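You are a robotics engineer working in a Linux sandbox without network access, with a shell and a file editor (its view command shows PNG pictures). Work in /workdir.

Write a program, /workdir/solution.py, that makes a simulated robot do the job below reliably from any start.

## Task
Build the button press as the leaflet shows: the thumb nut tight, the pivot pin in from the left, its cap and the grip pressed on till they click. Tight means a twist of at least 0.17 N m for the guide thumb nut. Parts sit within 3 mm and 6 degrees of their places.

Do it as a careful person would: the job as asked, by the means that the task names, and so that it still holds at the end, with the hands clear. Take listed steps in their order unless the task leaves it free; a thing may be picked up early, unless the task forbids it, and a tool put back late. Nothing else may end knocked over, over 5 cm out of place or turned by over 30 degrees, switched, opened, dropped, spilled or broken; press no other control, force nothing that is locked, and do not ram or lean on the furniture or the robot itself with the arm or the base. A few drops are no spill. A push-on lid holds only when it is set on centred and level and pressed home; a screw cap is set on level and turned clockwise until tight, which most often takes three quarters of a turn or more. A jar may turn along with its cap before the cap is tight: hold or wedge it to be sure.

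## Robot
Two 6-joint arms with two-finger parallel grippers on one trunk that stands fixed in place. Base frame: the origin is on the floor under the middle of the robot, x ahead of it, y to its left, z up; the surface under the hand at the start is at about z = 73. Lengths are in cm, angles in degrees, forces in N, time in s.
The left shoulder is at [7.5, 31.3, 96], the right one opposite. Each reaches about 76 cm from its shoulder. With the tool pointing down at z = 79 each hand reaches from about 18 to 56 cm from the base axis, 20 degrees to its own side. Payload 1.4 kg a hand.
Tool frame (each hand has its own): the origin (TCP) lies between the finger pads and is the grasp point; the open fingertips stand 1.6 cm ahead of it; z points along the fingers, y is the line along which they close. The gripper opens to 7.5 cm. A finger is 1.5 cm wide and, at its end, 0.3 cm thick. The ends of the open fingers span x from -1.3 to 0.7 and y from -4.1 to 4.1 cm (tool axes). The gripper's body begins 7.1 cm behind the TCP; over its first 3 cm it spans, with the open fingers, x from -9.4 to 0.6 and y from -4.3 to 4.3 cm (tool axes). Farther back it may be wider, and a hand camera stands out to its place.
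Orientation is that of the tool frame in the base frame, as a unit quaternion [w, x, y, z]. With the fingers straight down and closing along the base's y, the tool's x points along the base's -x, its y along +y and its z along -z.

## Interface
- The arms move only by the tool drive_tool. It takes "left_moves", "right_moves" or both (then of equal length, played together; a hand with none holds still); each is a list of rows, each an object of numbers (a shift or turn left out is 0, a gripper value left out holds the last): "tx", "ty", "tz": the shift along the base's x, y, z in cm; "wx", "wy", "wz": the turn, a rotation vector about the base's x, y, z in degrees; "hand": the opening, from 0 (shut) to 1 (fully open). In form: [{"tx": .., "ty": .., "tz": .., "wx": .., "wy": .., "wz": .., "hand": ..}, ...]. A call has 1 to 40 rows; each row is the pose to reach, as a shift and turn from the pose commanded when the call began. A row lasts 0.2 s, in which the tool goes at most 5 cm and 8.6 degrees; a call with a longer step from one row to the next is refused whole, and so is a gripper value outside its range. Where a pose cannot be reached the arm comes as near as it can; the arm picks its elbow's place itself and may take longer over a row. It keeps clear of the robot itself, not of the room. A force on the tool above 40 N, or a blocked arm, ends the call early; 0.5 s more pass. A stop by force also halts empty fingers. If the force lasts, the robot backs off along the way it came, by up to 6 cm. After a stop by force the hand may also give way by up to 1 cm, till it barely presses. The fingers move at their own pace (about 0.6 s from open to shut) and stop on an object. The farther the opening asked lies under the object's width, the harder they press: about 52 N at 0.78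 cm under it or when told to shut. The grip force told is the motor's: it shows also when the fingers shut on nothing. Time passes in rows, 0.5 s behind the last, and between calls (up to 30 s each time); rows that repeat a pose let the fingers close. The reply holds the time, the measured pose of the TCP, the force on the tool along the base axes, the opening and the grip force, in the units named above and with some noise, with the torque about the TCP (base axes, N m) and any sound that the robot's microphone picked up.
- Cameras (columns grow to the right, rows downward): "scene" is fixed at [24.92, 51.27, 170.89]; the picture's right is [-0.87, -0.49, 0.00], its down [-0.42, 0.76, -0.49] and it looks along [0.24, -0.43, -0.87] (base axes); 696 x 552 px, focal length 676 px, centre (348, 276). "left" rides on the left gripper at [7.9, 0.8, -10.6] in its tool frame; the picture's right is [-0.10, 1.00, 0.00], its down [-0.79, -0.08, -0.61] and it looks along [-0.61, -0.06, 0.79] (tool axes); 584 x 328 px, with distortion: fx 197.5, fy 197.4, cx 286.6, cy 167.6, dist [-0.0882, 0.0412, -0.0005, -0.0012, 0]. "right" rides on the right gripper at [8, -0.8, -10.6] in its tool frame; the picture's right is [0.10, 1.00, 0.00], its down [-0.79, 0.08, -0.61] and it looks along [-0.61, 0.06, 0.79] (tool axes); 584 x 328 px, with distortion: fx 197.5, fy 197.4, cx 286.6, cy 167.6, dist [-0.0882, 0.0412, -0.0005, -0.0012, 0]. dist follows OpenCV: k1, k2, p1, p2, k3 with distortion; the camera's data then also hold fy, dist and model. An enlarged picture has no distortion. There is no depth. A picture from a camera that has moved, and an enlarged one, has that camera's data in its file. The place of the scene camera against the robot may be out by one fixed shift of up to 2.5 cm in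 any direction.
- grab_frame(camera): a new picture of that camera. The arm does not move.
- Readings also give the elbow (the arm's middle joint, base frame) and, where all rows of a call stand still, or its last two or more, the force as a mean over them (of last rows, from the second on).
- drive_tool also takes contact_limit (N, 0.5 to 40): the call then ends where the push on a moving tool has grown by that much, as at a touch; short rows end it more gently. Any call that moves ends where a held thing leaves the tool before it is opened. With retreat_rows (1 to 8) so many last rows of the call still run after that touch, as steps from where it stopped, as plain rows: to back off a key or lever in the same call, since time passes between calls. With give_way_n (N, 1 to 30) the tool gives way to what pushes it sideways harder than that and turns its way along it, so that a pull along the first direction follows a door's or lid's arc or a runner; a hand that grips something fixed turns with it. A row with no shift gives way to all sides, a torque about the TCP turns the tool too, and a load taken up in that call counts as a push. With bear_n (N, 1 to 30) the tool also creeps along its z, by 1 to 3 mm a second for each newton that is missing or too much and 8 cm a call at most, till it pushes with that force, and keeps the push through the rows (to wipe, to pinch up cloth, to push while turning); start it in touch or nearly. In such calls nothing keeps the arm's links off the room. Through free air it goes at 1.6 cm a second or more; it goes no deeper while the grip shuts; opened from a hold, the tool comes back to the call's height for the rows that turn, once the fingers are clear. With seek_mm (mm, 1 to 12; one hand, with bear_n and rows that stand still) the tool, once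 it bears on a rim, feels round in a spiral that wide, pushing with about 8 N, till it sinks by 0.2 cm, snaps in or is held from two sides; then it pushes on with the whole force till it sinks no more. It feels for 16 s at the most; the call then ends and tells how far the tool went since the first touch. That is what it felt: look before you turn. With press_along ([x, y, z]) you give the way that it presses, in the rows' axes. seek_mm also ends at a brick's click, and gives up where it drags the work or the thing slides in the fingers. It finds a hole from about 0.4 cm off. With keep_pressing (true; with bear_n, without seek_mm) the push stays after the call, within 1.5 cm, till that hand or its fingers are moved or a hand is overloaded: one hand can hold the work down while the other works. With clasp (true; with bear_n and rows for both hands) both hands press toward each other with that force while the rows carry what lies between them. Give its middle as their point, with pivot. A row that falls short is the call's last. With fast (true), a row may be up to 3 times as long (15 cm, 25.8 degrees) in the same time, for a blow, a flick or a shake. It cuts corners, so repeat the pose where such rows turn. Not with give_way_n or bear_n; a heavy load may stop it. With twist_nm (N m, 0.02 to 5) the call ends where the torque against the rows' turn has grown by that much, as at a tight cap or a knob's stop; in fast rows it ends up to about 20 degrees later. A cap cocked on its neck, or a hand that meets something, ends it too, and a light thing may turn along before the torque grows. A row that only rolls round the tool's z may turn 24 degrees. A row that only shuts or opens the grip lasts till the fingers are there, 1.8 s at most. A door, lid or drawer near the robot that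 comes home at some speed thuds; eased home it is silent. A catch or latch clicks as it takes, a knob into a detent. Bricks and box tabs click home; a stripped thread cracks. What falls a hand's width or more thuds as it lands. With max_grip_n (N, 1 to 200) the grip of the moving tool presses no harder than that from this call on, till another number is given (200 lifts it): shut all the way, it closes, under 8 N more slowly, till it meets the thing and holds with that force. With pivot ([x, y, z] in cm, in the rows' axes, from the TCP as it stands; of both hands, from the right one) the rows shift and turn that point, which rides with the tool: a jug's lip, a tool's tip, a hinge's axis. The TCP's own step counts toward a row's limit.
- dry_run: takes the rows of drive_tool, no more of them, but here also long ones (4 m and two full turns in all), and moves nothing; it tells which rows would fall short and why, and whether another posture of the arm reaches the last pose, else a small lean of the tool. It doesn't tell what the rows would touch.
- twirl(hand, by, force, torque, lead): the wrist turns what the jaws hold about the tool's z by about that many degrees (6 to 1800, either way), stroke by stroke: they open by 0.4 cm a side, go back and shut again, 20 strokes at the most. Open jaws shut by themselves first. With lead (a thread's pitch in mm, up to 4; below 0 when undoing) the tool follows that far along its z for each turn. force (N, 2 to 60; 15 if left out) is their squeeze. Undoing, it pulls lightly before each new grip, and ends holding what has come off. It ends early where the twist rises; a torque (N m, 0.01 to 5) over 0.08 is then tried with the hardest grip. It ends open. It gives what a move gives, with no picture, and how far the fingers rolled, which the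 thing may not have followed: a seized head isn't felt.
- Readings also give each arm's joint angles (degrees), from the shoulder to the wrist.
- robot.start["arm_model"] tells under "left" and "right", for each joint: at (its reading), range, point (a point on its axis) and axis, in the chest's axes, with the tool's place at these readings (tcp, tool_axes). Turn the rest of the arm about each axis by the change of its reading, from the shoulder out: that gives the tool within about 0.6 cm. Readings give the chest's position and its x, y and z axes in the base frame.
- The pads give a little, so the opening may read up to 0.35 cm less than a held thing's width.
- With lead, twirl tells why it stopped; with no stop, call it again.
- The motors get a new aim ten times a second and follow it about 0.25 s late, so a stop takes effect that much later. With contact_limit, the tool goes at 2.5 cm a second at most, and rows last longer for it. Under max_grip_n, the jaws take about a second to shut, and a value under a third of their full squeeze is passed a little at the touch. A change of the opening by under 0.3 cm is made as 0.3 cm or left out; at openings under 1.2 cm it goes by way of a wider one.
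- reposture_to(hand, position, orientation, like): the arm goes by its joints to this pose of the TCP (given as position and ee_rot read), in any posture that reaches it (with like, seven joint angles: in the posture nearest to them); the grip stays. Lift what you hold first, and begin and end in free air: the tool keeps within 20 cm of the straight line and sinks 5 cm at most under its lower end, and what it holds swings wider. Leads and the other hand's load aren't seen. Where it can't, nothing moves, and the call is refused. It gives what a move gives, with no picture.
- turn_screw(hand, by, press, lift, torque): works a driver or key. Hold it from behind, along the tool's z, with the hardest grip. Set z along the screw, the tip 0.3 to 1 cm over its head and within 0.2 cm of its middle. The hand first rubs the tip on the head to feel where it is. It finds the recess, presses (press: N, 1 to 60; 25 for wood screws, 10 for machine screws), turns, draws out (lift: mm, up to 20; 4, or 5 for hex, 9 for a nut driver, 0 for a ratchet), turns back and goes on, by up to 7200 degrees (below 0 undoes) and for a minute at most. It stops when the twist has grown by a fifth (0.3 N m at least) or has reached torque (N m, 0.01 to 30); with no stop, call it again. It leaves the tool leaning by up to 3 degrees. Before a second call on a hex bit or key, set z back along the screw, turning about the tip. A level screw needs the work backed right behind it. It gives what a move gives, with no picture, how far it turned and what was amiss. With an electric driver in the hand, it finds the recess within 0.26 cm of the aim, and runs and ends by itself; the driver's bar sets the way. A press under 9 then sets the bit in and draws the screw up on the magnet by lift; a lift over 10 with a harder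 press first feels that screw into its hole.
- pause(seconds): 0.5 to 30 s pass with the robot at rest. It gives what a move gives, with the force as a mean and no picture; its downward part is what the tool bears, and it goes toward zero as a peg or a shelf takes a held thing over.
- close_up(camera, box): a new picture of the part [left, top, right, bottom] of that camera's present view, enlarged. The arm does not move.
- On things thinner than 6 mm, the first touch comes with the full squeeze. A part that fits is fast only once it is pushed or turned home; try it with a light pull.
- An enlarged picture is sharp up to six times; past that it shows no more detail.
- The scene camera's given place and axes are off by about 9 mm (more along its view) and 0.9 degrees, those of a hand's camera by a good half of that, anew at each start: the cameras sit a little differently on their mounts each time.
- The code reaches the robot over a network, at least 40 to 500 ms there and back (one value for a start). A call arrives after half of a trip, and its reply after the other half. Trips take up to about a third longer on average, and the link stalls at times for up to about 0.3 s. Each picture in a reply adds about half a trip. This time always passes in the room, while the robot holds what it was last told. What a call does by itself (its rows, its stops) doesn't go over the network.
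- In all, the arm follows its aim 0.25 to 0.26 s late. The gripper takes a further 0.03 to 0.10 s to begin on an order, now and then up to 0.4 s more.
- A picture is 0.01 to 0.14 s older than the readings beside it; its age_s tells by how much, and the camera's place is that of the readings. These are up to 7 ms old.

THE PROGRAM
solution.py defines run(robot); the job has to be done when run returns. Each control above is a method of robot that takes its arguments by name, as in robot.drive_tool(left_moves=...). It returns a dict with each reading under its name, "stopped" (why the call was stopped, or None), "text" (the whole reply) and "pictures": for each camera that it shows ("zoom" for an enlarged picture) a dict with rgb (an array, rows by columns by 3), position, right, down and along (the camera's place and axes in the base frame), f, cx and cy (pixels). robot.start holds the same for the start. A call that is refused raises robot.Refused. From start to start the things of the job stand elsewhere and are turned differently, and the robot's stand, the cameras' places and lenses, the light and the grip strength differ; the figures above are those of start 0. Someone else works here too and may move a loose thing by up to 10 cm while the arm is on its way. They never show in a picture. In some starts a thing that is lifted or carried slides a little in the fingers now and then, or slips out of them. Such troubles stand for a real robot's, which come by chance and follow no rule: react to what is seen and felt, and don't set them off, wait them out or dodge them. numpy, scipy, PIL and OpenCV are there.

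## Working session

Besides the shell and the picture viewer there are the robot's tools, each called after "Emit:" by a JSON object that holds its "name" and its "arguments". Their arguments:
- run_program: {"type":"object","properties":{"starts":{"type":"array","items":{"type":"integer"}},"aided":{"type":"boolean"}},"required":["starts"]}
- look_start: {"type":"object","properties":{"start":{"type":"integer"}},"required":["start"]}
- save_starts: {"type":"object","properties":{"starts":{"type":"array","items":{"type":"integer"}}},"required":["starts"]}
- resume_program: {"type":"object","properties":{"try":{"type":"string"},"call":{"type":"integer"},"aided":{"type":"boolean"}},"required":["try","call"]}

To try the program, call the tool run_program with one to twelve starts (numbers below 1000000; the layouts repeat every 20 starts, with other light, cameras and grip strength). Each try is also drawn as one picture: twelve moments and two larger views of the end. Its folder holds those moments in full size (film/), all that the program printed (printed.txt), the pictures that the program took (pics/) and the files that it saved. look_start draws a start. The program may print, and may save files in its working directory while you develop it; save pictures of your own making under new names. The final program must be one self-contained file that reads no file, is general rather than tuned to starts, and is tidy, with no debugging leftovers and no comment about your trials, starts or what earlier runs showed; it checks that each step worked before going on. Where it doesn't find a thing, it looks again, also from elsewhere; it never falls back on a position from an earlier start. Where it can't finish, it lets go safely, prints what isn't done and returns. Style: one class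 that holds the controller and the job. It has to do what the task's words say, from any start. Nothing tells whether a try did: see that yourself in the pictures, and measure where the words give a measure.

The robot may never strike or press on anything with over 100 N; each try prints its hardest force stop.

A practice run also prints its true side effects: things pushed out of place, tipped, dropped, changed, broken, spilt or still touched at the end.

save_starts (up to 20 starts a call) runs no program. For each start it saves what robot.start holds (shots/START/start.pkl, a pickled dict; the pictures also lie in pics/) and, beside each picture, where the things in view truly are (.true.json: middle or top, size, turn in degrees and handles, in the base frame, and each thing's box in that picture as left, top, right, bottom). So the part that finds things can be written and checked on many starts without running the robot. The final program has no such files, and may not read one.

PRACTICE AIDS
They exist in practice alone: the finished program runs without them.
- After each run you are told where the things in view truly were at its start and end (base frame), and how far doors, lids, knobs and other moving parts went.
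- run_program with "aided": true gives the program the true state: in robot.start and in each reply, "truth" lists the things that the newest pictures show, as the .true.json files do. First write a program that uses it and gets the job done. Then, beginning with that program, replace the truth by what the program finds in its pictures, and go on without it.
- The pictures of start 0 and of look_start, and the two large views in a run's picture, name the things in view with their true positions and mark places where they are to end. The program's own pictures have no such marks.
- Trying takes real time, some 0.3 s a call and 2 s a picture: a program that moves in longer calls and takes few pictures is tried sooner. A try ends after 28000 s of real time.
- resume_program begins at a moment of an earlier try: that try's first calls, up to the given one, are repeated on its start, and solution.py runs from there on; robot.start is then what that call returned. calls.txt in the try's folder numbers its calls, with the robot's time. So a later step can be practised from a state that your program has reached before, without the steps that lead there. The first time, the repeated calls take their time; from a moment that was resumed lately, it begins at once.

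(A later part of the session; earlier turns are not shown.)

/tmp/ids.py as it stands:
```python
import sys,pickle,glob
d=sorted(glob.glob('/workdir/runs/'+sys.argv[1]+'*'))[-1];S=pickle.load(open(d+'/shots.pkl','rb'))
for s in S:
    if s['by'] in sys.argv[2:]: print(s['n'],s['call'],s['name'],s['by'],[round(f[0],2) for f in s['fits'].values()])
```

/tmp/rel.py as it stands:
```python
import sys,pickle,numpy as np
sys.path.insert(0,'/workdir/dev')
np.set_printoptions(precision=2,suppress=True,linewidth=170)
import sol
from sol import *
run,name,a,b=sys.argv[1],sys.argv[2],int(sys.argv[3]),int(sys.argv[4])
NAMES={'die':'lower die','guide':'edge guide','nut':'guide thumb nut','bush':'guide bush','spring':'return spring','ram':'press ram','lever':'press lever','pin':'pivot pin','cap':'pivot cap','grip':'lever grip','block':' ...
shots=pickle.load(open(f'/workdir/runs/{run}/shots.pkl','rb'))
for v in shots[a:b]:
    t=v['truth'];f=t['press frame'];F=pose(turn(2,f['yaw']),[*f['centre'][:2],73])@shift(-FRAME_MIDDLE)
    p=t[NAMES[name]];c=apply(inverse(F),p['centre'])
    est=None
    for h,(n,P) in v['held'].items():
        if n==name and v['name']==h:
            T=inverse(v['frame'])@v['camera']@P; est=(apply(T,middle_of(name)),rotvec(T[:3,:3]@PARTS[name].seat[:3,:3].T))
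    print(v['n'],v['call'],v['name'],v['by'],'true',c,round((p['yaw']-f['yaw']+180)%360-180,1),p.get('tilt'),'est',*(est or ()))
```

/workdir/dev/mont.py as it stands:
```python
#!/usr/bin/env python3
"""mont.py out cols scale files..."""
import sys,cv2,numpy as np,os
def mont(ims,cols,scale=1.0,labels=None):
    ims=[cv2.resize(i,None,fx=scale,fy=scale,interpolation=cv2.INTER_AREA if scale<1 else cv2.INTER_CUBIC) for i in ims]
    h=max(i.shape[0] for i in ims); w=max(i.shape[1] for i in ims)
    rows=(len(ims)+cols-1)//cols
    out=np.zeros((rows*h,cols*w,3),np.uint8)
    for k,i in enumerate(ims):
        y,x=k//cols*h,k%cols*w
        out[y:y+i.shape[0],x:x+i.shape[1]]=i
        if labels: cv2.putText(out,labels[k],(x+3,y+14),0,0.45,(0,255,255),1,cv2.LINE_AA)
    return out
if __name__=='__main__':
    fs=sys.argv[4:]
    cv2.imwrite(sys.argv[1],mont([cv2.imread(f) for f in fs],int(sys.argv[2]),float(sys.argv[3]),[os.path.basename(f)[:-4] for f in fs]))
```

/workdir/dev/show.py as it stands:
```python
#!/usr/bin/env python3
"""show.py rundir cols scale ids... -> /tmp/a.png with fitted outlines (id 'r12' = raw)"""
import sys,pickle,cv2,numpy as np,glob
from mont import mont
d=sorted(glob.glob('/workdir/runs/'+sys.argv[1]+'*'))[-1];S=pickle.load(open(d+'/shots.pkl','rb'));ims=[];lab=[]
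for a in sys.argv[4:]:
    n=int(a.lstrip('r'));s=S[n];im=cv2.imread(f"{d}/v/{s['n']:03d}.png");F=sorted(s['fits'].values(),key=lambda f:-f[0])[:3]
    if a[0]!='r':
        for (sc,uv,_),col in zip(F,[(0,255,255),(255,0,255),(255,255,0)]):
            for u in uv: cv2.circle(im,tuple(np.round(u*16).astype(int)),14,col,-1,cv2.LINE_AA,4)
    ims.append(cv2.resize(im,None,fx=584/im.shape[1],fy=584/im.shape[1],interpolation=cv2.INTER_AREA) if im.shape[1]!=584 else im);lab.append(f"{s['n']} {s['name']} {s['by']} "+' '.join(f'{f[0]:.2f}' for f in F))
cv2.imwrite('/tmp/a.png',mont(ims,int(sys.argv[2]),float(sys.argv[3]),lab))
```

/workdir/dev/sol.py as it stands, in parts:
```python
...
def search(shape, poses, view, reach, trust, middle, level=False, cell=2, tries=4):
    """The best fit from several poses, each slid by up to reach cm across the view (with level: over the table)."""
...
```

```bash
cd /workdir; grep -l "hardest press" runs/0[45]*/log.txt; grep -B22 -A6 -m1 "hardest press" runs/055_start164/log.txt | sed 's/lag.*//' | cut -c1-260; grep "hardest press" runs/055_start164/log.txt | sed 's/.*so far//' | uniq -c; grep -n "  ! " runs/055_start164/log.txt | grep -v "\['hardest press of base, trunk or arm so far: 36 N'\]" | cut -c1-260
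```

```text
runs/055_start164/log.txt
   v263 right held True 0.36 [-0.1   0.19 -0.14] [0.23 0.39 0.77]
   v264 left frame ok 0.53 [-0.    0.    0.   -0.   -0.   -0.01]
   v265 left held True 0.48 [ 0.69 -0.01 -2.28] [ 0.42 24.74  1.53]
   settle in 4
   v266 right frame ok 0.59 [ 0.02 -0.01 -0.01  0.    0.   -0.01]
   v267 right held None 0.00 [-0.   -0.01 -0.  ] [-0.03 -0.04 -0.06]
   v268 left frame ok 0.55 [-0.01 -0.    0.    0.    0.    0.01]
   v269 left held True 0.46 [-1.97  0.   -1.34] [ 0.08 27.32 -5.57]
   ! #468 drive_tool stopped in row 14 (right hand): the arm was blocked (forearm on something outside); the commanded pose is now the measured one ['the right forearm leant on something, up to 14 N', 'stopped in row 14 (right hand): the arm was blocked (forea
   ! #469 drive_tool stopped in row 2 (right hand): the arm was blocked (forearm on something outside); the commanded pose is now the measured one ['the right forearm leant on something, up to 24 N', 'stopped in row 2 (right hand): the arm was blocked (forearm
   ! #470 drive_tool None ['the right forearm leant on something, up to 20 N']
   ! #471 drive_tool None ['the right forearm leant on something, up to 22 N']
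   ! #472 drive_tool None ['the right forearm leant on something, up to 20 N']
   settle in 4
   v270 right frame ok 0.62 [ 0.   -0.01 -0.01 -0.   -0.   -0.01]
   v271 right held None 0.00 [-0.01  0.    0.  ] [ 0.01  0.   -0.  ]
   v272 left frame FAILED 0.56 [0. 0. 0. 0. 0. 0.]
   v273 left frame FAILED 0.53 [0. 0. 0. 0. 0. 0.]
   ! #477 drive_tool stopped in row 4 (right hand): the arm was blocked (forearm on something outside); the commanded pose is now the measured one ['the right forearm leant on something, up to 15 N', 'stopped in row 4 (right hand): the arm was blocked (forearm
   ! #478 drive_tool None ['the right forearm leant on something, up to 15 N']
   ! #479 drive_tool stopped in row 1 (right hand): the arm was blocked (forearm on something outside); the commanded pose is now the measured one ['the right forearm leant on something, up to 23 N', 'stopped in row 1 (right hand): the arm was blocked (forearm
   ! #480 drive_tool stopped in row 2 (right hand): the arm was blocked (forearm on something outside); the commanded pose is now the measured one ['the right forearm leant on something, up to 14 N', 'stopped in row 2 (right hand): the arm was blocked (forearm
   ! #481 drive_tool None ['the right forearm leant on something, up to 36 N', 'hardest press of base, trunk or arm so far: 36 N']
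   settle in 4
   v274 right frame ok 0.63 [-0.12 -0.1   0.    0.    0.   -0.15]
   v275 right held None 0.00 [0.   0.   0.01] [-0.01 -0.01  0.01]
   v276 left frame ok 0.57 [-0.03  0.08 -0.    0.   -0.    0.03]
   v277 left held False 0.23 [0. 0. 0.] [0. 0. 0.]
   v278 right frame ok 0.62 [ 0.01 -0.01  0.    0.    0.    0.01]
      1 : 36 N']
      1 : 36 N', 'stopped in row 4 (right hand): the force on the tool passed its limit at 40 N (the readings are from after the stop); the commanded pose is now the measured one']
     19 : 36 N']
      1 : 36 N', 'stopped in row 4 (right hand): the held thing left the tool; the commanded pose is now the measured one']
     51 : 36 N']
      1 : 36 N', 'stopped in row 10 (right hand): the held thing left the tool; the commanded pose is now the measured one']
     98 : 36 N']
      1 : 36 N', 'stopped in row 5 (right hand): the torque grew by the amount asked; the commanded pose is now the measured one']
      1 : 36 N']
      1 : 36 N', 'stopped in row 3 (right hand): the torque grew by the amount asked; the commanded pose is now the measured one']
      1 : 36 N']
      1 : 36 N', 'stopped in row 3 (right hand): the torque grew by the amount asked; the commanded pose is now the measured one']
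    482 : 36 N']
56:   ! #102 drive_tool stopped in row 12 (left hand): the held thing left the tool; the commanded pose is now the measured one ['stopped in row 12 (left hand): the held thing left the tool; the commanded pose is now the measured one']
122:   ! #187 drive_tool stopped in row 9 (left hand): the arm was blocked; the commanded pose is now the measured one ['stopped in row 9 (left hand): the arm was blocked; the commanded pose is now the measured one']
193:   ! #294 drive_tool stopped in row 8 (right hand): the held thing left the tool; the commanded pose is now the measured one ['stopped in row 8 (right hand): the held thing left the tool; the commanded pose is now the measured one']
270:   ! #468 drive_tool stopped in row 14 (right hand): the arm was blocked (forearm on something outside); the commanded pose is now the measured one ['the right forearm leant on something, up to 14 N', 'stopped in row 14 (right hand): the arm was blocked (f
271:   ! #469 drive_tool stopped in row 2 (right hand): the arm was blocked (forearm on something outside); the commanded pose is now the measured one ['the right forearm leant on something, up to 24 N', 'stopped in row 2 (right hand): the arm was blocked (for
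272:   ! #470 drive_tool None ['the right forearm leant on something, up to 20 N']
273:   ! #471 drive_tool None ['the right forearm leant on something, up to 22 N']
274:   ! #472 drive_tool None ['the right forearm leant on something, up to 20 N']
280:   ! #477 drive_tool stopped in row 4 (right hand): the arm was blocked (forearm on something outside); the commanded pose is now the measured one ['the right forearm leant on something, up to 15 N', 'stopped in row 4 (right hand): the arm was blocked (for
281:   ! #478 drive_tool None ['the right forearm leant on something, up to 15 N']
282:   ! #479 drive_tool stopped in row 1 (right hand): the arm was blocked (forearm on something outside); the commanded pose is now the measured one ['the right forearm leant on something, up to 23 N', 'stopped in row 1 (right hand): the arm was blocked (for
283:   ! #480 drive_tool stopped in row 2 (right hand): the arm was blocked (forearm on something outside); the commanded pose is now the measured one ['the right forearm leant on something, up to 14 N', 'stopped in row 2 (right hand): the arm was blocked (for
284:   ! #481 drive_tool None ['the right forearm leant on something, up to 36 N', 'hardest press of base, trunk or arm so far: 36 N']
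294:   ! #490 drive_tool stopped in row 4 (right hand): the force on the tool passed its limit at 40 N (the readings are from after the stop); the commanded pose is now the measured one ['the right forearm leant on something, up to 36 N', 'hardest press of bas
296:   ! #491 drive_tool None ['the right forearm leant on something, up to 10 N', 'hardest press of base, trunk or arm so far: 36 N']
311:   ! #504 drive_tool None ['the right forearm leant on something, up to 4 N', 'hardest press of base, trunk or arm so far: 36 N']
352:   ! #540 drive_tool stopped in row 4 (right hand): the held thing left the tool; the commanded pose is now the measured one ['hardest press of base, trunk or arm so far: 36 N', 'stopped in row 4 (right hand): the held thing left the tool; the commanded po
476:   ! #642 drive_tool stopped in row 10 (right hand): the held thing left the tool; the commanded pose is now the measured one ['hardest press of base, trunk or arm so far: 36 N', 'stopped in row 10 (right hand): the held thing left the tool; the commanded 
621:   ! #798 drive_tool stopped in row 5 (right hand): the torque grew by the amount asked; the commanded pose is now the measured one ['hardest press of base, trunk or arm so far: 36 N', 'stopped in row 5 (right hand): the torque grew by the amount asked; th
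623:   ! #800 drive_tool stopped in row 3 (right hand): the torque grew by the amount asked; the commanded pose is now the measured one ['hardest press of base, trunk or arm so far: 36 N', 'stopped in row 3 (right hand): the torque grew by the amount asked; th
625:   ! #802 drive_tool stopped in row 3 (right hand): the torque grew by the amount asked; the commanded pose is now the measured one ['hardest press of base, trunk or arm so far: 36 N', 'stopped in row 3 (right hand): the torque grew by the amount asked; th
1443:   ! #1472 drive_tool None ['heard: snap', 'hardest press of base, trunk or arm so far: 36 N']
1570:   ! #1577 drive_tool None ['heard: snap', 'hardest press of base, trunk or arm so far: 36 N']
```

```bash
cd /workdir/dev; python show.py 055_start168 2 1 198 210; echo
```

```text
(no output)
```

View /tmp/a.png

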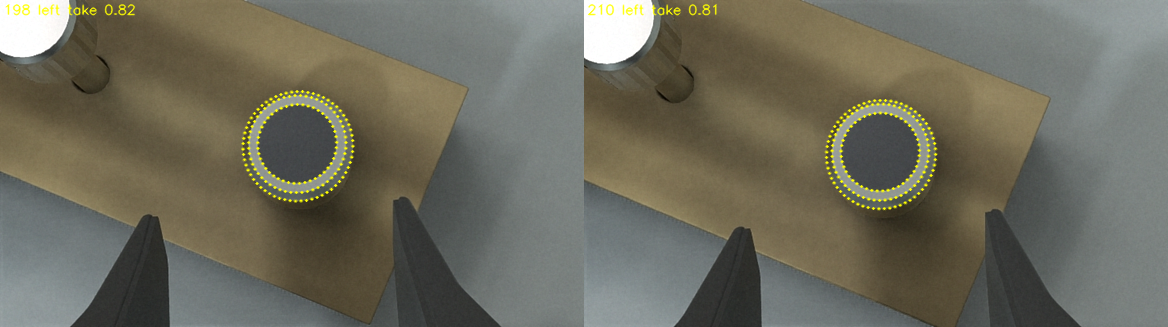

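```bash
cd /workdir; cat src/b_vision.py | sed -n 130,330p; sed -n 236,312p runs/055_start164/log.txt | sed 's/lag.*//' | cut -c1-150
```

```text
            across = np.sqrt(1 - cos ** 2) * np.cross(axis, side)
            for out in (side * cos + across, side * cos - across):
                line = axis * height + out * (r1 - r0)
                edges.append(np.c_[foot + out * r0 + f * line, np.tile(unit(line), (len(f), 1))])
    return np.vstack(edges)


# ---------------------------------------------------------------- matching shapes to pictures
# A view is a dict: the picture, its gradients, the lens, the camera's pose and the cover that may hide things.

Match = namedtuple('Match', 'pose score count information')


def make_view(picture, camera):
    rgb = np.asarray(picture['rgb'])
    image = cv2.GaussianBlur(np.log(rgb.astype(np.float32) + 25), (0, 0), 1.)
    gx, gy = cv2.Sobel(image, -1, 1, 0, scale=1 / 8), cv2.Sobel(image, -1, 0, 1, scale=1 / 8)
    total = np.ones((1, 3), np.float32)
    tensor = cv2.merge([cv2.transform(product, total) for product in (gx * gx, gx * gy, gy * gy)])
    grain = np.sqrt(np.percentile(tensor[::3, ::3, 0] + tensor[::3, ::3, 2], 40))
    return dict(rgb=rgb, tensor=tensor, grain=max(.002, 1.5 * float(grain)), camera=camera, cover=NOTHING, maps={},
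                f=picture['f'], centre=np.array([picture['cx'], picture['cy']]) - .5, size=np.array(rgb.shape[1::-1]))


def project(view, points):
    seen = apply(inverse(view['camera']), points)
    return view['centre'] + view['f'] * seen[..., :2] / np.maximum(seen[..., 2:], .5)


def on_level(view, pixels, z):
    """Where the rays through pixels meet the height z."""
    pixels = np.asarray(pixels, float)
    rays = np.concatenate([(pixels - view['centre']) / view['f'], np.ones(pixels.shape[:-1] + (1,))], -1)
    rays, eye = rays @ view['camera'][:3, :3].T, view['camera'][:3, 3]
    return eye + rays * (z - eye[2]) / np.minimum(rays[..., 2:], -1e-3)


def in_view(view, points, border=3):
    uv = project(view, points)
    ahead = (points - view['camera'][:3, 3]) @ view['camera'][:3, 2] > 2
    return ahead & ((uv > border) & (uv < view['size'] - 1 - border)).all(-1)


def outline(shape, T, view, border=3):
    """The edge points of a shape at T that the view shows."""
    eye = apply(inverse(T), view['camera'][:3, 3])
    edges = contour(shape, eye)
    edges = edges[in_view(view, apply(T, edges[:, :3]), border)]
    edges = edges[np.abs((unit(eye - edges[:, :3]) * edges[:, 3:]).sum(1)) < .97]
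    edges = edges[~hidden(edges[:, :3], eye, shape['solids'])]
    return edges[~hidden(apply(T, edges[:, :3]), view['camera'][:3, 3], view['cover']['solids'], .03)]


def pixels_of(view, T, edges):
    """Pixels of edge points and the normals there."""
    uv = project(view, apply(T, edges[:, :3]))
    tangent = unit(project(view, apply(T, edges[:, :3] + .01 * edges[:, 3:])) - uv)
    return uv, np.c_[-tangent[:, 1], tangent[:, 0]]


def contrast(tensor, nx, ny):
    across = tensor[..., 0] * nx * nx + 2 * tensor[..., 1] * nx * ny + tensor[..., 2] * ny * ny
    return np.sqrt(np.maximum(3 * across - 2 * (tensor[..., 0] + tensor[..., 2]), 0))


def strength(view, value):
    value = np.maximum(value - .7 * view['grain'], 0)
    return value / (value + 2.5 * view['grain'])


def crossings(view, uv, normals, reach):
    """Offsets and strengths of the picture's edges along each normal."""
    steps = np.arange(-reach - 1, reach + 2.)
    grid = np.float32(uv[:, None] + normals[:, None] * steps[:, None])
    tangent = np.float32(normals[:, None, ::-1] * [1, -1])
    tensor = sum(cv2.remap(view['tensor'], grid + k * tangent, None, cv2.INTER_LINEAR) for k in (-2, 0, 2)) / 3
    value = contrast(tensor, normals[:, :1], normals[:, 1:])
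    before, here, after = value[:, :-2], value[:, 1:-1], value[:, 2:]
    peak = (here >= before) & (here > after)
    fine = .5 * (before - after) / np.minimum(before - 2 * here + after, -1e-9)
    return steps[1:-1] + np.where(peak, fine, 0), np.where(peak, strength(view, here), 0)


def fit(shape, T, view, trust, widths=(4, 2, 1)):
    """Draws a shape's edges onto those of the view; trust is the information of the pose T, in its own axes."""
    prior = T
    for width in widths:
        edges = outline(shape, T, view)
        if not len(edges):
            return Match(T, 0., 0, np.zeros((6, 6)))
        points, (uv, normals) = edges[:, :3], pixels_of(view, T, edges)
        offsets, strengths = crossings(view, uv, normals, int(2.5 * width + 2))
        for _ in range(4):
            M = inverse(view['camera']) @ T
            seen = apply(M, points)
            errors = offsets - ((project(view, apply(T, points)) - uv) * normals).sum(1)[:, None]
            likeness = strengths * np.exp(-.5 * (errors / width) ** 2)
            best = np.arange(len(points)), likeness.argmax(1)
            J = (np.c_[normals, -(normals * seen[:, :2]).sum(1) / seen[:, 2]] * view['f'] / seen[:, 2:]) @ M[:3, :3]
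            J = np.c_[J, np.radians(np.cross(points, J))]
            weight = .3 * likeness[best] / width ** 2
            information = J.T @ (J * weight[:, None])
            T = nudge(T, np.linalg.solve(information + trust, J.T @ (weight * errors[best]) - trust @ between(prior, T)))
    return Match(T, float(likeness[best].mean()), len(points), information)


def trust_of(*spread):
    return np.diag(1 / np.array(spread, float) ** 2)


def edge_maps(view, cell):
    """Edge strength in eight directions, pooled over cells of that many pixels."""
    if cell not in view['maps']:
        maps = [strength(view, contrast(view['tensor'], np.float32(np.cos(a)), np.float32(np.sin(a))))
                for a in np.arange(8) * np.pi / 8]
        view['maps'][cell] = [cv2.dilate(m, np.ones((cell + 1, cell + 1), np.uint8))[::cell, ::cell] for m in maps]
    return view['maps'][cell]


def sweep(shape, T, view, reach, cell):
    """Scores of the shape's outline when it is slid over the picture by up to reach pixels."""
    edges = outline(shape, T, view, -(reach // 2))
    edges, n = edges[::len(edges) // 200 + 1], reach // cell
    total = np.zeros((2 * n + 1, 2 * n + 1), np.float32)
    if len(edges) < 10:
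        return total
    uv, normals = pixels_of(view, T, edges)
    maps = edge_maps(view, cell)
    rows, columns = maps[0].shape
    for (x, y), k in zip(np.round(uv / cell).astype(int), np.round(heading(normals) / 22.5).astype(int) % 8):
        x0, x1, y0, y1 = max(x - n, 0), min(x + n + 1, columns), max(y - n, 0), min(y + n + 1, rows)
        if x1 > x0 and y1 > y0:
            total[y0 - y + n:y1 - y + n, x0 - x + n:x1 - x + n] += maps[k][y0:y1, x0:x1]
    return total / len(edges)


def search(shape, poses, view, reach, trust, middle, level=False, cell=2, tries=4):
    """The best fit from several poses, each slid by up to reach cm across the view (with level: over the table)."""
    seeds, shapes = [], variants(shape)
    for T, shape in product(poses, shapes):
        centre = apply(T, middle)
        depth = max(apply(inverse(view['camera']), centre)[2], 3.)
        scores = sweep(shape, T, view, int(min(reach * view['f'] / depth, 300)) + cell, cell)
        peaks = np.argwhere((scores == cv2.dilate(scores, np.ones((5, 5)))) & (scores > .75 * scores.max()))
        for y, x in peaks[np.argsort(-scores[tuple(peaks.T)])[:tries]]:
            slide = (np.array([x, y]) - len(scores) // 2) * cell
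            step = (on_level(view, project(view, centre) + slide, centre[2]) - centre if level
                    else view['camera'][:3, :2] @ slide * depth / view['f'])
            seeds.append((scores[y, x], shape, shift(step) @ T))
    seeds.sort(key=lambda seed: -seed[0])
    fits = [fit(shape, T, view, trust, (1.5 * cell, 2, 1)) for _, shape, T in seeds[:tries + len(shapes) - 1]]
    return max(fits, key=lambda match: match.score, default=Match(poses[0], 0., 0, np.zeros((6, 6))))


def tints(rgb, white):
    """Which pixels are green, yellow, red, black or grey, if white is the table's colour."""
    r, g, b = np.moveaxis((np.float32(rgb) + 4) / (white + 4), -1, 0)
    masks = dict(green=(g > 1.22 * r) & (g > 1.04 * b), yellow=(r > 1.25 * b) & (g > 1.12 * b) & (r > .95 * g),
                 red=(r > 1.3 * g) & (g < 1.15 * b))
    plain = ~(masks['green'] | masks['yellow'] | masks['red'])
    return dict(masks, black=~masks['green'] & (r + g + b < 2.1) & (r - b < .15), grey=plain)


def tint_share(view, points, tint):
    """The share of the points at which the view shows that tint."""
    points = points[in_view(view, points)]
    points = points[~hidden(points, view['camera'][:3, 3], view['cover']['solids'])]
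    columns, rows = project(view, points).round().astype(int).T
    return tints(view['rgb'][rows, columns], view['white'])[tint].sum() / max(len(points), 1)


def clutter(view, pixels):
    """Strength of the edges that run in more than one direction within that many pixels."""
    xx, xy, yy = np.moveaxis(view['tensor'], -1, 0)
    weight = strength(view, np.sqrt(xx + yy) / 1.5) ** 2 / (xx + yy + 1e-12)
    xx, xy, yy = (cv2.GaussianBlur(product * weight, (0, 0), pixels) for product in (xx, xy, yy))
    return (xx + yy) / 2 - np.hypot((xx - yy) / 2, xy)



def crowding(view, points, level):
    """The share of sharp edges on the table that a view shows around some points, where nothing known lies."""
    cm = view['f'] / np.linalg.norm(points.mean(0) - view['camera'][:3, 3])
    inside = cv2.fillConvexPoly(np.ones(view['size'][::-1], np.uint8), cv2.convexHull(np.int32(project(view, points))), 0)
    around = np.argwhere(np.abs(cv2.distanceTransform(inside, cv2.DIST_L2, 3) / cm - 1.7) < 1.2)
    around = around[::len(around) // 1500 + 1]
    around = around[~hidden(on_level(view, around[:, ::-1], level + .1), view['camera'][:3, 3], view['cover']['solids'], .5)]
    return (np.sqrt(view['tensor'][tuple(around.T)][:, ::2].sum(1)) > max(5 * view['grain'], .03)).sum() / (len(around) + 50)


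def shared_edges(view, shape, T, other, place):
    """The share of a shape's outline at T that runs along the outline of another shape."""
    uv, normals = pixels_of(view, T, outline(shape, T, view))
    others, across = pixels_of(view, place, outline(other, place, dict(view, cover=NOTHING)))
    cm = view['f'] / np.linalg.norm(T[:3, 3] - view['camera'][:3, 3])
    near = np.linalg.norm(uv[:, None] - others, axis=2) < .25 * cm
    return (near & (np.abs(normals @ across.T) > .95)).any(1).sum() / max(len(uv), 1)
   v220 guide loose 0.68 [-0.03  0.13  0.01]
   v221 right held True 0.54 [-0.08 -0.03  0.03] [0.49 0.08 0.17]
[#395 t=746 real=1106 cpu=270] take right guide True gap 4.37 [-26.  35. 118.   9.  42.  62.]
   v222 right held True 0.81 [ 0.16 -0.1  -0.13] [-0.   -0.74 -0.42]
[#402 t=767 real=1125 cpu=270] forget ['guide'] None
[#402 t=767 real=1125 cpu=270] lay_down ['right'] None
[#402 t=767 real=1125 cpu=270] tumble ['guide'] None
   v223 scene frame ok 0.70 [-0.  0.  0. -0.  0. -0.]
   v225 block loose 0.90 [ 0.    0.   -0.07]
   v226 pin loose 0.70 [-0.    0.    0.03]
   v227 ram loose 0.83 [ 0.    0.   -0.02]
   v228 grip loose 0.71 [-0.    0.    0.04]
   v229 cap loose 0.72 [ 0.    0.   -0.02]
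   v230 bush loose 0.81 [-0.   -0.    0.02]
   v231 nut loose 0.80 [0.   0.   0.02]
   v232 lever loose 0.35 [ 0.62  0.66 -0.  ]
   v233 spring loose 0.70 [ 0.    0.   -0.02]
[#440 t=884 real=1315 cpu=375] inspect_loose ['guide'] None
[#440 t=884 real=1315 cpu=375] survey 36 pics; sought ['guide'] errors {} frame [ 45.61  -8.8  -83.16] ([44.8, -8.9], -83.0, 0)
[#440 t=884 real=1315 cpu=375] plan guide right 25 w 4.4 skew 0 cost 0.2 None
   v259 guide loose 0.45 [-0.23  0.72 -0.44]
   v260 guide loose 0.39 [ 0.03 -0.64  0.02]
   settle in 3
   v261 right held True 0.44 [ 0.07 -0.37 -0.16] [-0.09 -1.16 -1.39]
[#452 t=902 real=1327 cpu=375] take right guide True gap 4.25 [-26.  44. 106.  41.  22. -61.]
   v262 right frame ok 0.66 [ 0.08 -0.03  0.01  0.    0.   -0.04]
   v263 right held True 0.36 [-0.1   0.19 -0.14] [0.23 0.39 0.77]
   v264 left frame ok 0.53 [-0.    0.    0.   -0.   -0.   -0.01]
   v265 left held True 0.48 [ 0.69 -0.01 -2.28] [ 0.42 24.74  1.53]
   settle in 4
   v266 right frame ok 0.59 [ 0.02 -0.01 -0.01  0.    0.   -0.01]
   v267 right held None 0.00 [-0.   -0.01 -0.  ] [-0.03 -0.04 -0.06]
   v268 left frame ok 0.55 [-0.01 -0.    0.    0.    0.    0.01]
   v269 left held True 0.46 [-1.97  0.   -1.34] [ 0.08 27.32 -5.57]
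   ! #468 drive_tool stopped in row 14 (right hand): the arm was blocked (forearm on something outside); the commanded pose is now the measured one ['
   ! #469 drive_tool stopped in row 2 (right hand): the arm was blocked (forearm on something outside); the commanded pose is now the measured one ['t
   ! #470 drive_tool None ['the right forearm leant on something, up to 20 N']
   ! #471 drive_tool None ['the right forearm leant on something, up to 22 N']
   ! #472 drive_tool None ['the right forearm leant on something, up to 20 N']
   settle in 4
   v270 right frame ok 0.62 [ 0.   -0.01 -0.01 -0.   -0.   -0.01]
   v271 right held None 0.00 [-0.01  0.    0.  ] [ 0.01  0.   -0.  ]
   v272 left frame FAILED 0.56 [0. 0. 0. 0. 0. 0.]
   v273 left frame FAILED 0.53 [0. 0. 0. 0. 0. 0.]
   ! #477 drive_tool stopped in row 4 (right hand): the arm was blocked (forearm on something outside); the commanded pose is now the measured one ['t
   ! #478 drive_tool None ['the right forearm leant on something, up to 15 N']
   ! #479 drive_tool stopped in row 1 (right hand): the arm was blocked (forearm on something outside); the commanded pose is now the measured one ['t
   ! #480 drive_tool stopped in row 2 (right hand): the arm was blocked (forearm on something outside); the commanded pose is now the measured one ['t
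   ! #481 drive_tool None ['the right forearm leant on something, up to 36 N', 'hardest press of base, trunk or arm so far: 36 N']
   settle in 4
   v274 right frame ok 0.63 [-0.12 -0.1   0.    0.    0.   -0.15]
   v275 right held None 0.00 [0.   0.   0.01] [-0.01 -0.01  0.01]
   v276 left frame ok 0.57 [-0.03  0.08 -0.    0.   -0.    0.03]
   v277 left held False 0.23 [0. 0. 0.] [0. 0. 0.]
   v278 right frame ok 0.62 [ 0.01 -0.01  0.    0.    0.    0.01]
   v279 right held None 0.00 [0. 0. 0.] [-0.01 -0.01  0.  ]
   v280 left frame ok 0.57 [-0.01  0.   -0.   -0.   -0.   -0.02]
   v281 left held False 0.25 [0. 0. 0.] [0. 0. 0.]
   ! #490 drive_tool stopped in row 4 (right hand): the force on the tool passed its limit at 40 N (the readings are from after the stop); the command
   #490 rub_in [ 4.11 -0.28  5.19] -> [ 4.25 -0.34  5.38 -0.94 -5.7  -2.25] 
   ! #491 drive_tool None ['the right forearm leant on something, up to 10 N', 'hardest press of base, trunk or arm so far: 36 N']
   v282 right frame ok 0.64 [-0.   -0.03  0.01  0.    0.   -0.04]
   v283 right held None 0.00 [-0.  0. -0.] [ 0.01  0.01 -0.  ]
   v284 left frame ok 0.57 [-0.01 -0.   -0.    0.    0.   -0.07]
   v285 left held False 0.22 [0. 0. 0.] [0. 0. 0.]
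   v286 right frame ok 0.62 [ 0.   -0.01  0.    0.    0.   -0.02]
   v287 right held None 0.00 [-0. -0. -0.] [-0.    0.01 -0.  ]
   v288 left frame ok 0.57 [-0.   -0.   -0.    0.   -0.   -0.02]
   v289 left held False 0.23 [0. 0. 0.] [0. 0. 0.]
   v290 right frame ok 0.62 [ 0.   -0.01  0.    0.    0.   -0.01]
   v291 right held None 0.00 [-0.    0.01  0.02] [ 0.01  0.01 -0.01]
   v292 left frame ok 0.58 [-0.    0.   -0.    0.   -0.   -0.02]
   v293 left held False 0.22 [0. 0. 0.] [0. 0. 0.]
[#503 t=950 real=1425 cpu=386] enter TROUBLE the guide or its place is not seen
[#503 t=950 real=1425 cpu=386] TROUBLE guide the guide or its place is not seen
   ! #504 drive_tool None ['the right forearm leant on something, up to 4 N', 'hardest press of base, trunk or arm so far: 36 N']
   ! #505 drive_tool None ['hardest press of base, trunk or arm so far: 36 N']
```

```bash
cd /workdir/dev; python show.py 055_start164 3 .8 262 263 264 265 268 269 272 276 277; echo
```

```text
(no output)
```

View /tmp/a.png

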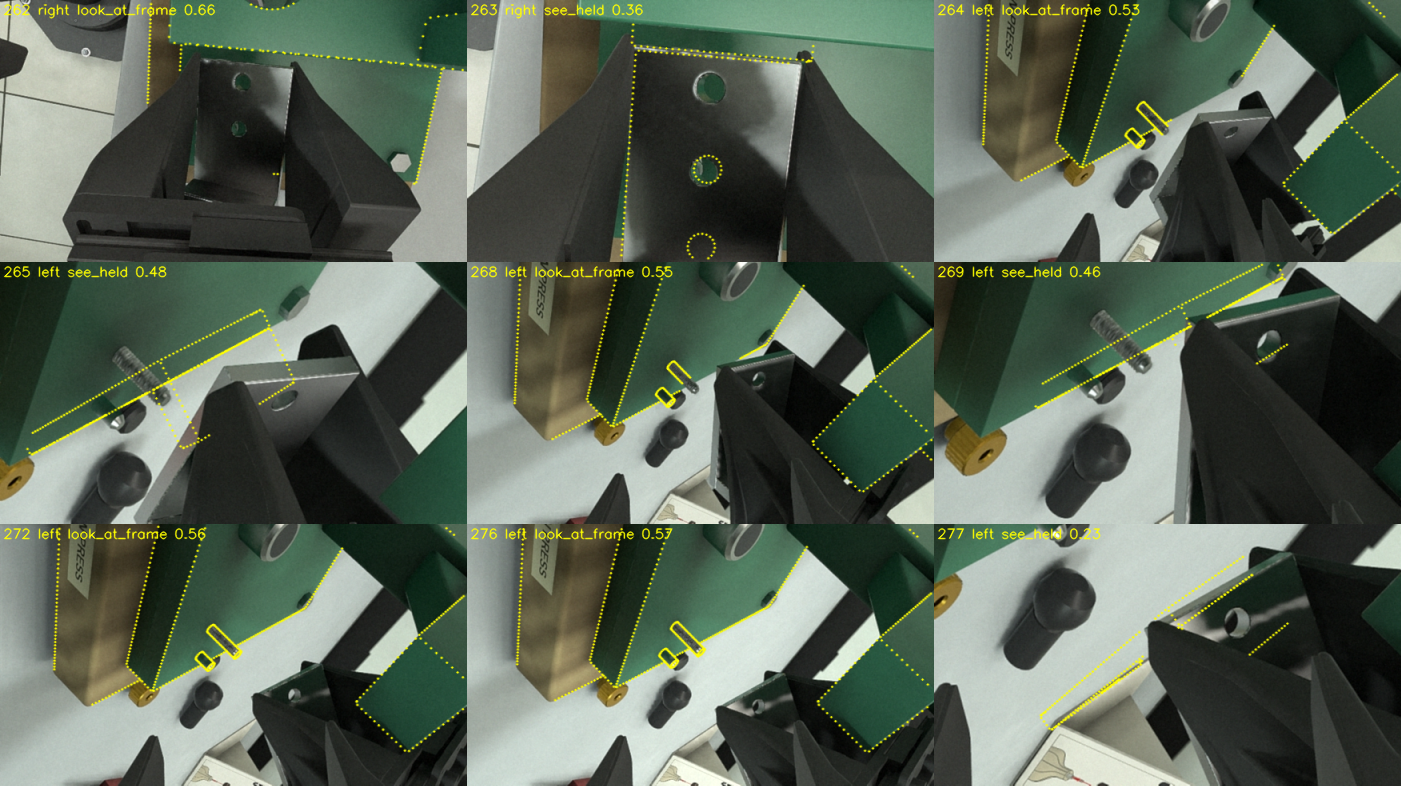

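```bash
cd /workdir/dev; python /tmp/ids.py 055_start164 inspect_loose; python show.py 055_start164 2 1 258 259 260 261; python /tmp/rel.py 055_start164 guide 257 262; cat off.py; cat views.py
```

```text
79 119 left inspect_loose [0.52]
190 332 right inspect_loose [0.65]
200 345 right inspect_loose [0.6]
218 383 right inspect_loose [0.69]
258 440 right inspect_loose [0.43]
309 527 right inspect_loose [0.47]
325 556 right inspect_loose [0.53]
396 679 right inspect_loose [0.44]
603 1210 left inspect_loose [0.56]
618 1240 left inspect_loose [0.57]
795 1661 right inspect_loose [0.52]
257 438 scene identify true [29.06 -6.36  1.8 ] 175.0 21 est
258 440 right inspect_loose true [29.06 -6.36  1.8 ] 175.0 21 est
259 442 right take true [29.06 -6.36  1.8 ] 175.0 21 est
260 445 right take true [29.06 -6.36  1.8 ] 175.0 21 est
261 452 right see_held true [29.05 -6.46  3.4 ] 174.0 22 est [29.47 -6.43  2.05] [ 0.32 -0.01 -6.25]
"""offline builder from saved starts (true layout)"""
import sys,pickle,json,time,glob
__name0=__name__
G={'__name__':'offline'}
exec(open('/workdir/dev/sol.py').read()+'\n'+open('/workdir/dev/spy.py').read(),G)
globals().update({k:v for k,v in G.items() if not k.startswith('__')})
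from lay import truth
class Fake:
    Refused=Exception
    def __init__(s,n): s.start=pickle.load(open(f'/workdir/shots/{n}/start.pkl','rb'))
def make(n):
    s=Spy(Fake(n));s.robot.truth={k:dict(v,centre=v.get('centre',v.get('middle'))) for k,v in truth(n).items()}
    s.frame_anchor=s.true_frame();s.true_parts()
    if 'block' not in s.loose: a,b=s.loose['pin'][:3,3],s.loose['die'][:3,3];s.loose['block']=pose(turn(2,heading(b-a)),[*a[:2],73])
    for h in SIDE: s.read[h]=np.array([50.*SIDE[h],-55,135,45,0,0])
    return s
def at(x,y,yaw): return pose(turn(2,yaw),[x,y,73])@shift(-FRAME_MIDDLE)
def load(run,tag):
    d=sorted(glob.glob('/workdir/runs/'+run+'*'))[-1];f=Fake(0);f.start['pictures']=pickle.load(open(f'{d}/cp/{tag}.pkl','rb'))['lens'];s=Spy(f);s.restore(f'{d}/cp/{tag}.pkl');return s
from off import *
def shot(run,n,cache={}):
    d=sorted(glob.glob('/workdir/runs/'+run+'*'))[-1]
    if d not in cache: cache[d]=pickle.load(open(d+'/shots.pkl','rb'))
    s=cache[d][n];rgb=cv2.imread(f'{d}/v/{n:03d}.png')[...,::-1].copy()
    v=make_view(dict(rgb=rgb,f=s['f'],cx=s['centre'][0]+.5,cy=s['centre'][1]+.5),s['camera']);v['name']=s['name'];return v,s
def draw(v,shape,T,text=''):
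    im=np.ascontiguousarray(v['rgb'][...,::-1]);im=np.uint8(255*(im/255.)**.75)
    for u in project(v,apply(T,outline(shape,T,v)[:,:3])): cv2.circle(im,tuple(np.round(u*16).astype(int)),12,(0,255,255),-1,cv2.LINE_AA,4)
    cv2.putText(im,text,(4,20),0,.6,(0,0,255),2);return im
```

View /tmp/a.png

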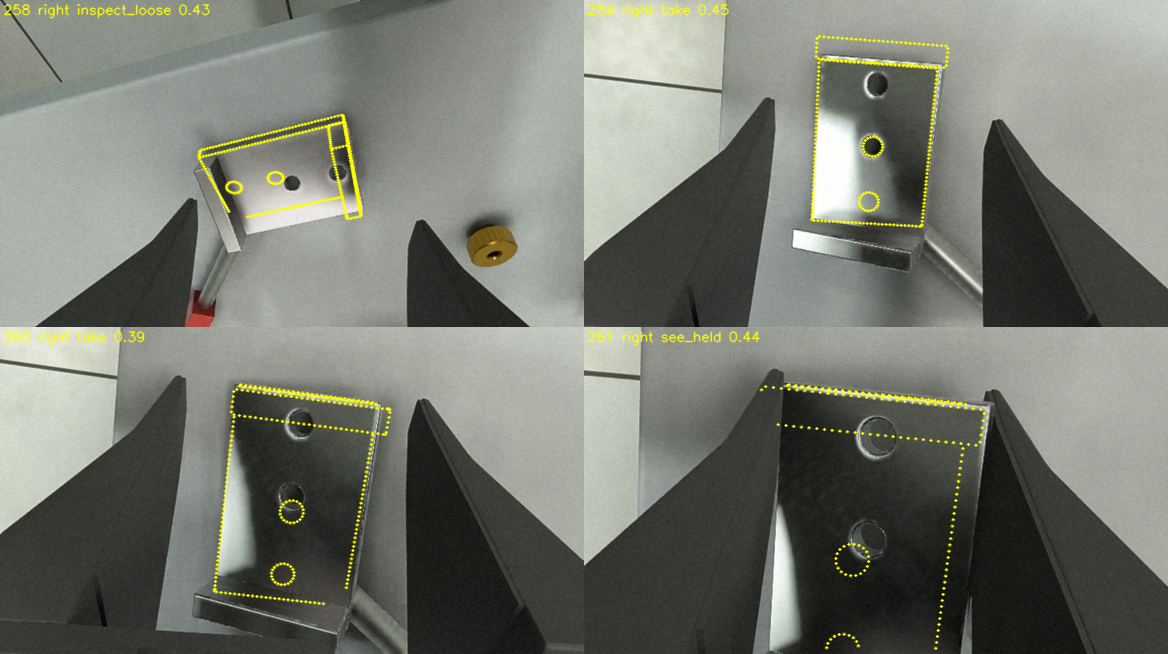

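```bash
cd /workdir; python /tmp/rel.py 055_start164 die 0 900 | awk '{k=$6" "$7" "$8" "$9; if (k!=p) print; p=k}' | sed 's/est.*//' | awk 'NR%1==0' | python -c "
import sys,re
last=None
for l in sys.stdin:
    v=[float(x) for x in re.search(r'\[(.*?)\]',l).group(1).split()]
    if last is None or max(abs(a-b) for a,b in zip(v,last))>.3: print(l.strip()); last=v
"; grep -v "hardest press" runs/055_start164/log.txt | tail -32 | cut -c1-200
```

```text
0 3 scene overviews true [  3.11 -16.11   3.4 ] 119.0 0
98 170 scene check_frame true [-21.32  17.35   3.4 ] 13.0 0
112 192 scene check_frame true [-18.55  17.02   3.4 ] 7.0 0
127 218 left see_held true [-18.87  16.86   5.6 ] 6.0 1
128 221 left look_at_frame true [0.22 0.   8.4 ] -24.0 2
130 228 left look_at_frame true [-0.21 -0.24  7.1 ] -24.0 3
132 237 left look_at_frame true [0.02 0.03 6.  ] -22.0 2
582 1157 left look_at_frame true [ 0.6  -5.49  4.7 ] -175.0 90
   v764 right frame ok 0.60 [ 0.  0. -0.  0.  0.  0.]
   v765 right focus die False 0.33 [0. 0. 0. 0. 0. 0.]
   v766 right frame ok 0.54 [-0. -0.  0. -0. -0.  0.]
   v767 right focus die False 0.73 [0. 0. 0. 0. 0. 0.]
[#1631 t=2806 real=3551 cpu=603] forget ['die'] None
[#1631 t=2806 real=3551 cpu=603] see_seated TROUBLE the die is not at its place
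[#1661 t=2846 real=3603 cpu=626] inspect_loose ['die'] None
[#1661 t=2846 real=3603 cpu=626] survey 39 pics; sought ['die'] errors {} frame [ 45.66  -8.59 -85.38] ([44.9, -8.7], -85.0, 0)
[#1661 t=2846 real=3603 cpu=626] STEP die
[#1661 t=2846 real=3611 cpu=634] refute ['die'] None
[#1661 t=2846 real=3611 cpu=634] shove ['die'] None
[#1661 t=2846 real=3611 cpu=634] CHECKPOINT fail_plan_1661 call 1661
[#1661 t=2846 real=3611 cpu=634] TROUBLE die there was no way to take the die
Traceback (most recent call last):
  File "solution.py", line 3092, in guarded
    try: f()
         ~^^
  File "solution.py", line 2946, in build
    self.assemble()
    ~~~~~~~~~~~~~^^
  File "solution.py", line 2941, in assemble
    self.persist(self.do_step)
    ~~~~~~~~~~~~^^^^^^^^^^^^^^
  File "solution.py", line 2923, in persist
    self.recover(trouble)
    ~~~~~~~~~~~~^^^^^^^^^
  File "solution.py", line 3099, in recover
    if s.troubles>PATIENCE: raise RuntimeError('too many troubles')
                            ^^^^^^^^^^^^^^^^^^^^^^^^^^^^^^^^^^^^^^^
RuntimeError: too many troubles

[#1661 t=2846 real=3611 cpu=634] END
```

```bash
cd /workdir; grep -v "hardest press" runs/055_start164/log.txt | awk '/STEP lever/{p=1} /STEP cap/{p=0} p' | grep -v "frame ok\| loose " | sed 's/lag.*//' | cut -c1-170 | head -90;  python /tmp/rel.py 055_start164 die 570 590
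```

```text
[#1050 t=1951 real=2541 cpu=514] STEP lever
[#1050 t=1951 real=2541 cpu=514] plan lever right 25 w 1.6 skew 0 cost 0.1 None
   settle in 3
   v542 right held True 0.66 [-0.03 -0.02  0.08] [ 0.3  -0.27  0.29]
[#1063 t=1970 real=2551 cpu=515] take right lever True gap 1.6 [-20.  45.  96.  16.  -7. -16.]
   v544 right held True 0.67 [ 0.01 -0.02  0.  ] [-0.02 -0.25 -0.02]
   v546 left held True 0.63 [-0.   -0.04 -0.01] [-0.46 -0.03 -0.02]
   #1072 dip [-0.   -0.05  2.77] -> [-0.02 -0.11  1.77 -0.85 11.65 -0.04] 
   #1073 dip [-0.02 -0.11  1.77] -> [ 0.07 -0.54  0.72 -1.74 -0.82  0.48] 
[#1073 t=1995 real=2583 cpu=516] lower ['right'] True
   v548 right held True 0.66 [-0.02  0.    0.01] [ 0.17 -0.09  0.13]
   v550 left held True 0.65 [ 0.   -0.04  0.04] [ 0.06  0.01 -0.01]
   settle in 4
   v552 right held True 0.67 [ 0.  0. -0.] [ 0.03 -0.12  0.01]
   v554 left held True 0.69 [-0.   -0.02 -0.  ] [ 0.   -0.02  0.  ]
   settle in 4
   #1091 put_lever [-0.01 -0.06  0.19] -> [ 0.    0.02 -0.19 -0.08 -0.08 -0.17] 
   v556 right held True 0.61 [ 0.01  0.   -0.  ] [ 0.03 -0.05 -0.08]
   v558 left held True 0.63 [-0.   -0.03  0.  ] [-0.17 -0.02  0.01]
[#1098 t=2013 real=2610 cpu=518] leave ['right'] None
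   v560 right focus lever True 0.75 [ 0.   -0.05 -0.06  0.58 -0.15 -0.23]
[#1103 t=2021 real=2617 cpu=519] see_seated ['lever'] True
[#1103 t=2021 real=2617 cpu=519] DONE lever (array([-0.03, -2.2 , 22.7 ]), 90, -84.0)
[#1103 t=2021 real=2617 cpu=519] CHECKPOINT lever call 1103
[#1110 t=2027 real=2626 cpu=522] survey 6 pics; sought [] errors {} frame [ 45.43  -8.75 -83.82] ([44.7, -8.8], -84.0, 0)
[#1110 t=2027 real=2626 cpu=522] STEP pin
[#1110 t=2027 real=2626 cpu=523] plan pin left 20 w 2.02 skew 0 cost 0.2 None
   settle in 3
   settle in 3
   v569 left held True 0.71 [0.21 0.17 0.12] [ 0.53 -1.    0.05]
[#1124 t=2048 real=2637 cpu=523] take left pin True gap 1.87 [-13.  46.  71.  43.   2.   3.]
   v571 left held True 0.74 [ 0.06  0.03 -0.12] [0.01 0.81 0.03]
   v573 right held True 0.52 [ 0.05 -0.05 -0.03] [ 0.01  0.17 -0.26]
   settle in 4
   v575 left held True 0.75 [-0.    0.02 -0.03] [-0.    0.15  0.1 ]
   v577 right held True 0.52 [ 0.05  0.   -0.01] [ 0.02  0.07 -0.06]
   settle in 4
   v579 left held True 0.77 [-0.    0.01 -0.02] [0.01 0.06 0.05]
   v581 right held True 0.53 [ 0.04 -0.   -0.01] [ 0.02  0.05 -0.03]
   settle in 4
   #1155 rub_in [0.01 0.61 5.55] -> [0.13 1.   5.06 1.44 0.13 3.13] 
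   v583 left held True 0.68 [-0.01  0.04 -0.01] [0.02 0.14 0.24]
   v584 right frame FAILED 0.51 [0. 0. 0. 0. 0. 0.]
   v586 right held True 0.52 [-0.01  0.06  0.02] [ 0.02 -0.02  0.14]
   settle in 4
   v588 left held True 0.73 [ 0.01  0.   -0.  ] [ 0.    0.05 -0.02]
   v590 right held True 0.52 [ 0.04 -0.04 -0.02] [ 0.    0.05 -0.09]
   settle in 4
   #1176 rub_in [0.04 1.09 5.46] -> [ 0.05 -0.01  4.95  0.76 -0.08  1.93] 
   #1177 rock [ 0.05 -0.01  4.95] -> [0.17 0.22 4.7  1.22 0.07 1.76] 
   #1178 rock [0.17 0.22 4.7 ] -> [0.11 0.21 4.29 0.89 0.29 1.75] 
[#1178 t=2123 real=2734 cpu=528] enter ['left'] None
   #1179 lower [0.11 0.21 4.29] -> [0.12 0.22 3.6  0.78 0.22 1.6 ] 
   #1180 lower [0.12 0.22 3.6 ] -> [0.09 0.22 3.52 0.5  0.33 1.21] 
   #1181 rock [0.09 0.22 3.52] -> [0.08 0.21 3.66 0.68 0.03 1.61] 
   #1182 lower [0.08 0.21 3.66] -> [0.11 0.19 3.52 0.54 0.07 1.33] 
   #1183 rock [0.11 0.19 3.52] -> [ 0.04  0.23  3.66  0.72 -0.24  1.7 ] 
   #1184 lower [0.04 0.23 3.66] -> [ 0.1   0.2   3.5   0.46 -0.19  1.26] 
   #1185 rock [0.1 0.2 3.5] -> [0.08 0.15 3.62 0.93 0.16 1.77] 
   #1186 lower [0.08 0.15 3.62] -> [ 0.14  0.22  3.58  0.57 -0.04  1.23] 
[#1186 t=2141 real=2775 cpu=528] lower ['left'] False
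[#1186 t=2141 real=2775 cpu=528] TROUBLE pin the pin sticks
   v591 left held True 0.72 [ 0.01 -0.04 -0.08] [-0.01  0.13  0.28]
[#1196 t=2176 real=2800 cpu=530] forget ['pin'] None
[#1196 t=2176 real=2800 cpu=530] lay_down ['left'] None
[#1196 t=2176 real=2800 cpu=530] set_down ['left'] None
[#1196 t=2176 real=2800 cpu=530] recover [Trouble('the pin sticks')] None
[#1210 t=2193 real=2818 cpu=537] inspect_loose ['pin'] None
[#1210 t=2193 real=2818 cpu=537] survey 12 pics; sought ['pin'] errors {} frame [ 45.6   -8.64 -85.32] ([44.9, -8.6], -85.0, 0)
[#1210 t=2193 real=2818 cpu=537] STEP pin
   v605 left focus lever True 0.76 [ 0.09 -0.11 -0.03  1.01  0.15 -0.26]
[#1213 t=2199 real=2823 cpu=538] see_seated ['lever'] True
[#1213 t=2199 real=2823 cpu=538] plan pin left 65 w 2.02 skew 0 cost 2.0 None
   settle in 3
   settle in 3
[#1227 t=2219 real=2832 cpu=539] forget ['pin'] None
[#1227 t=2219 real=2832 cpu=539] take left pin False gap 4.02 [35. 69. 43. 79. -9. 39.]
[#1240 t=2234 real=2848 cpu=545] inspect_loose ['pin'] None
[#1240 t=2234 real=2848 cpu=545] survey 11 pics; sought ['pin'] errors {} frame [ 45.62  -8.64 -85.33] ([44.9, -8.6], -85.0, 0)
[#1240 t=2234 real=2849 cpu=546] plan pin left 110 w 2.02 skew 0 cost 3.3 (array([41.74, 41.17]), array([-0. ,  1. ,  0.1]))
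   settle in 3
   settle in 3
   v621 left held True 0.66 [-0.25  0.03 -0.15] [-0.17  0.04 -0.77]
[#1254 t=2251 real=2859 cpu=546] take left pin True gap 1.83 [ 20.  31. 112.  13.  13.  29.]
   v622 left held True 0.67 [ 0.03 -0.16  0.08] [-0.02  0.28 -0.02]
[#1261 t=2271 real=2874 cpu=547] set_down ['left'] None
[#1261 t=2271 real=2874 cpu=547] plan pin left 60 w 2.02 skew 0 cost 1.5 None
   settle in 3
   settle in 3
   v625 left held True 0.63 [ 0.07 -0.23 -0.04] [-0.01 -0.4   0.77]
570 1128 left look_at_frame true [-0.    0.01  5.9 ] -25.0 0 est
571 1129 left see_held true [-0.    0.01  5.9 ] -25.0 0 est
572 1130 right look_at_frame true [-0.    0.01  5.9 ] -25.0 0 est
573 1131 right see_held true [-0.    0.01  5.9 ] -25.0 0 est
574 1137 left look_at_frame true [-0.    0.01  5.9 ] -25.0 0 est
575 1138 left see_held true [-0.    0.01  5.9 ] -25.0 0 est
576 1139 right look_at_frame true [-0.    0.01  5.9 ] -25.0 0 est
577 1140 right see_held true [-0.    0.01  5.9 ] -25.0 0 est
578 1146 left look_at_frame true [-0.    0.01  5.9 ] -25.0 0 est
579 1147 left see_held true [-0.    0.01  5.9 ] -25.0 0 est
580 1148 right look_at_frame true [-0.    0.01  5.9 ] -25.0 0 est
581 1149 right see_held true [-0.    0.01  5.9 ] -25.0 0 est
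582 1157 left look_at_frame true [ 0.6  -5.49  4.7 ] -175.0 90 est
583 1158 left see_held true [ 0.6  -5.49  4.7 ] -175.0 90 est
584 1159 right look_at_frame true [ 0.6  -5.49  4.7 ] -175.0 90 est
585 1160 right look_at_frame true [ 0.6  -5.49  4.7 ] -175.0 90 est
586 1161 right see_held true [ 0.6  -5.49  4.7 ] -175.0 90 est
587 1167 left look_at_frame true [ 0.6  -5.49  4.7 ] -175.0 90 est
588 1168 left see_held true [ 0.6  -5.49  4.7 ] -175.0 90 est
589 1169 right look_at_frame true [ 0.6  -5.49  4.7 ] -175.0 90 est
```

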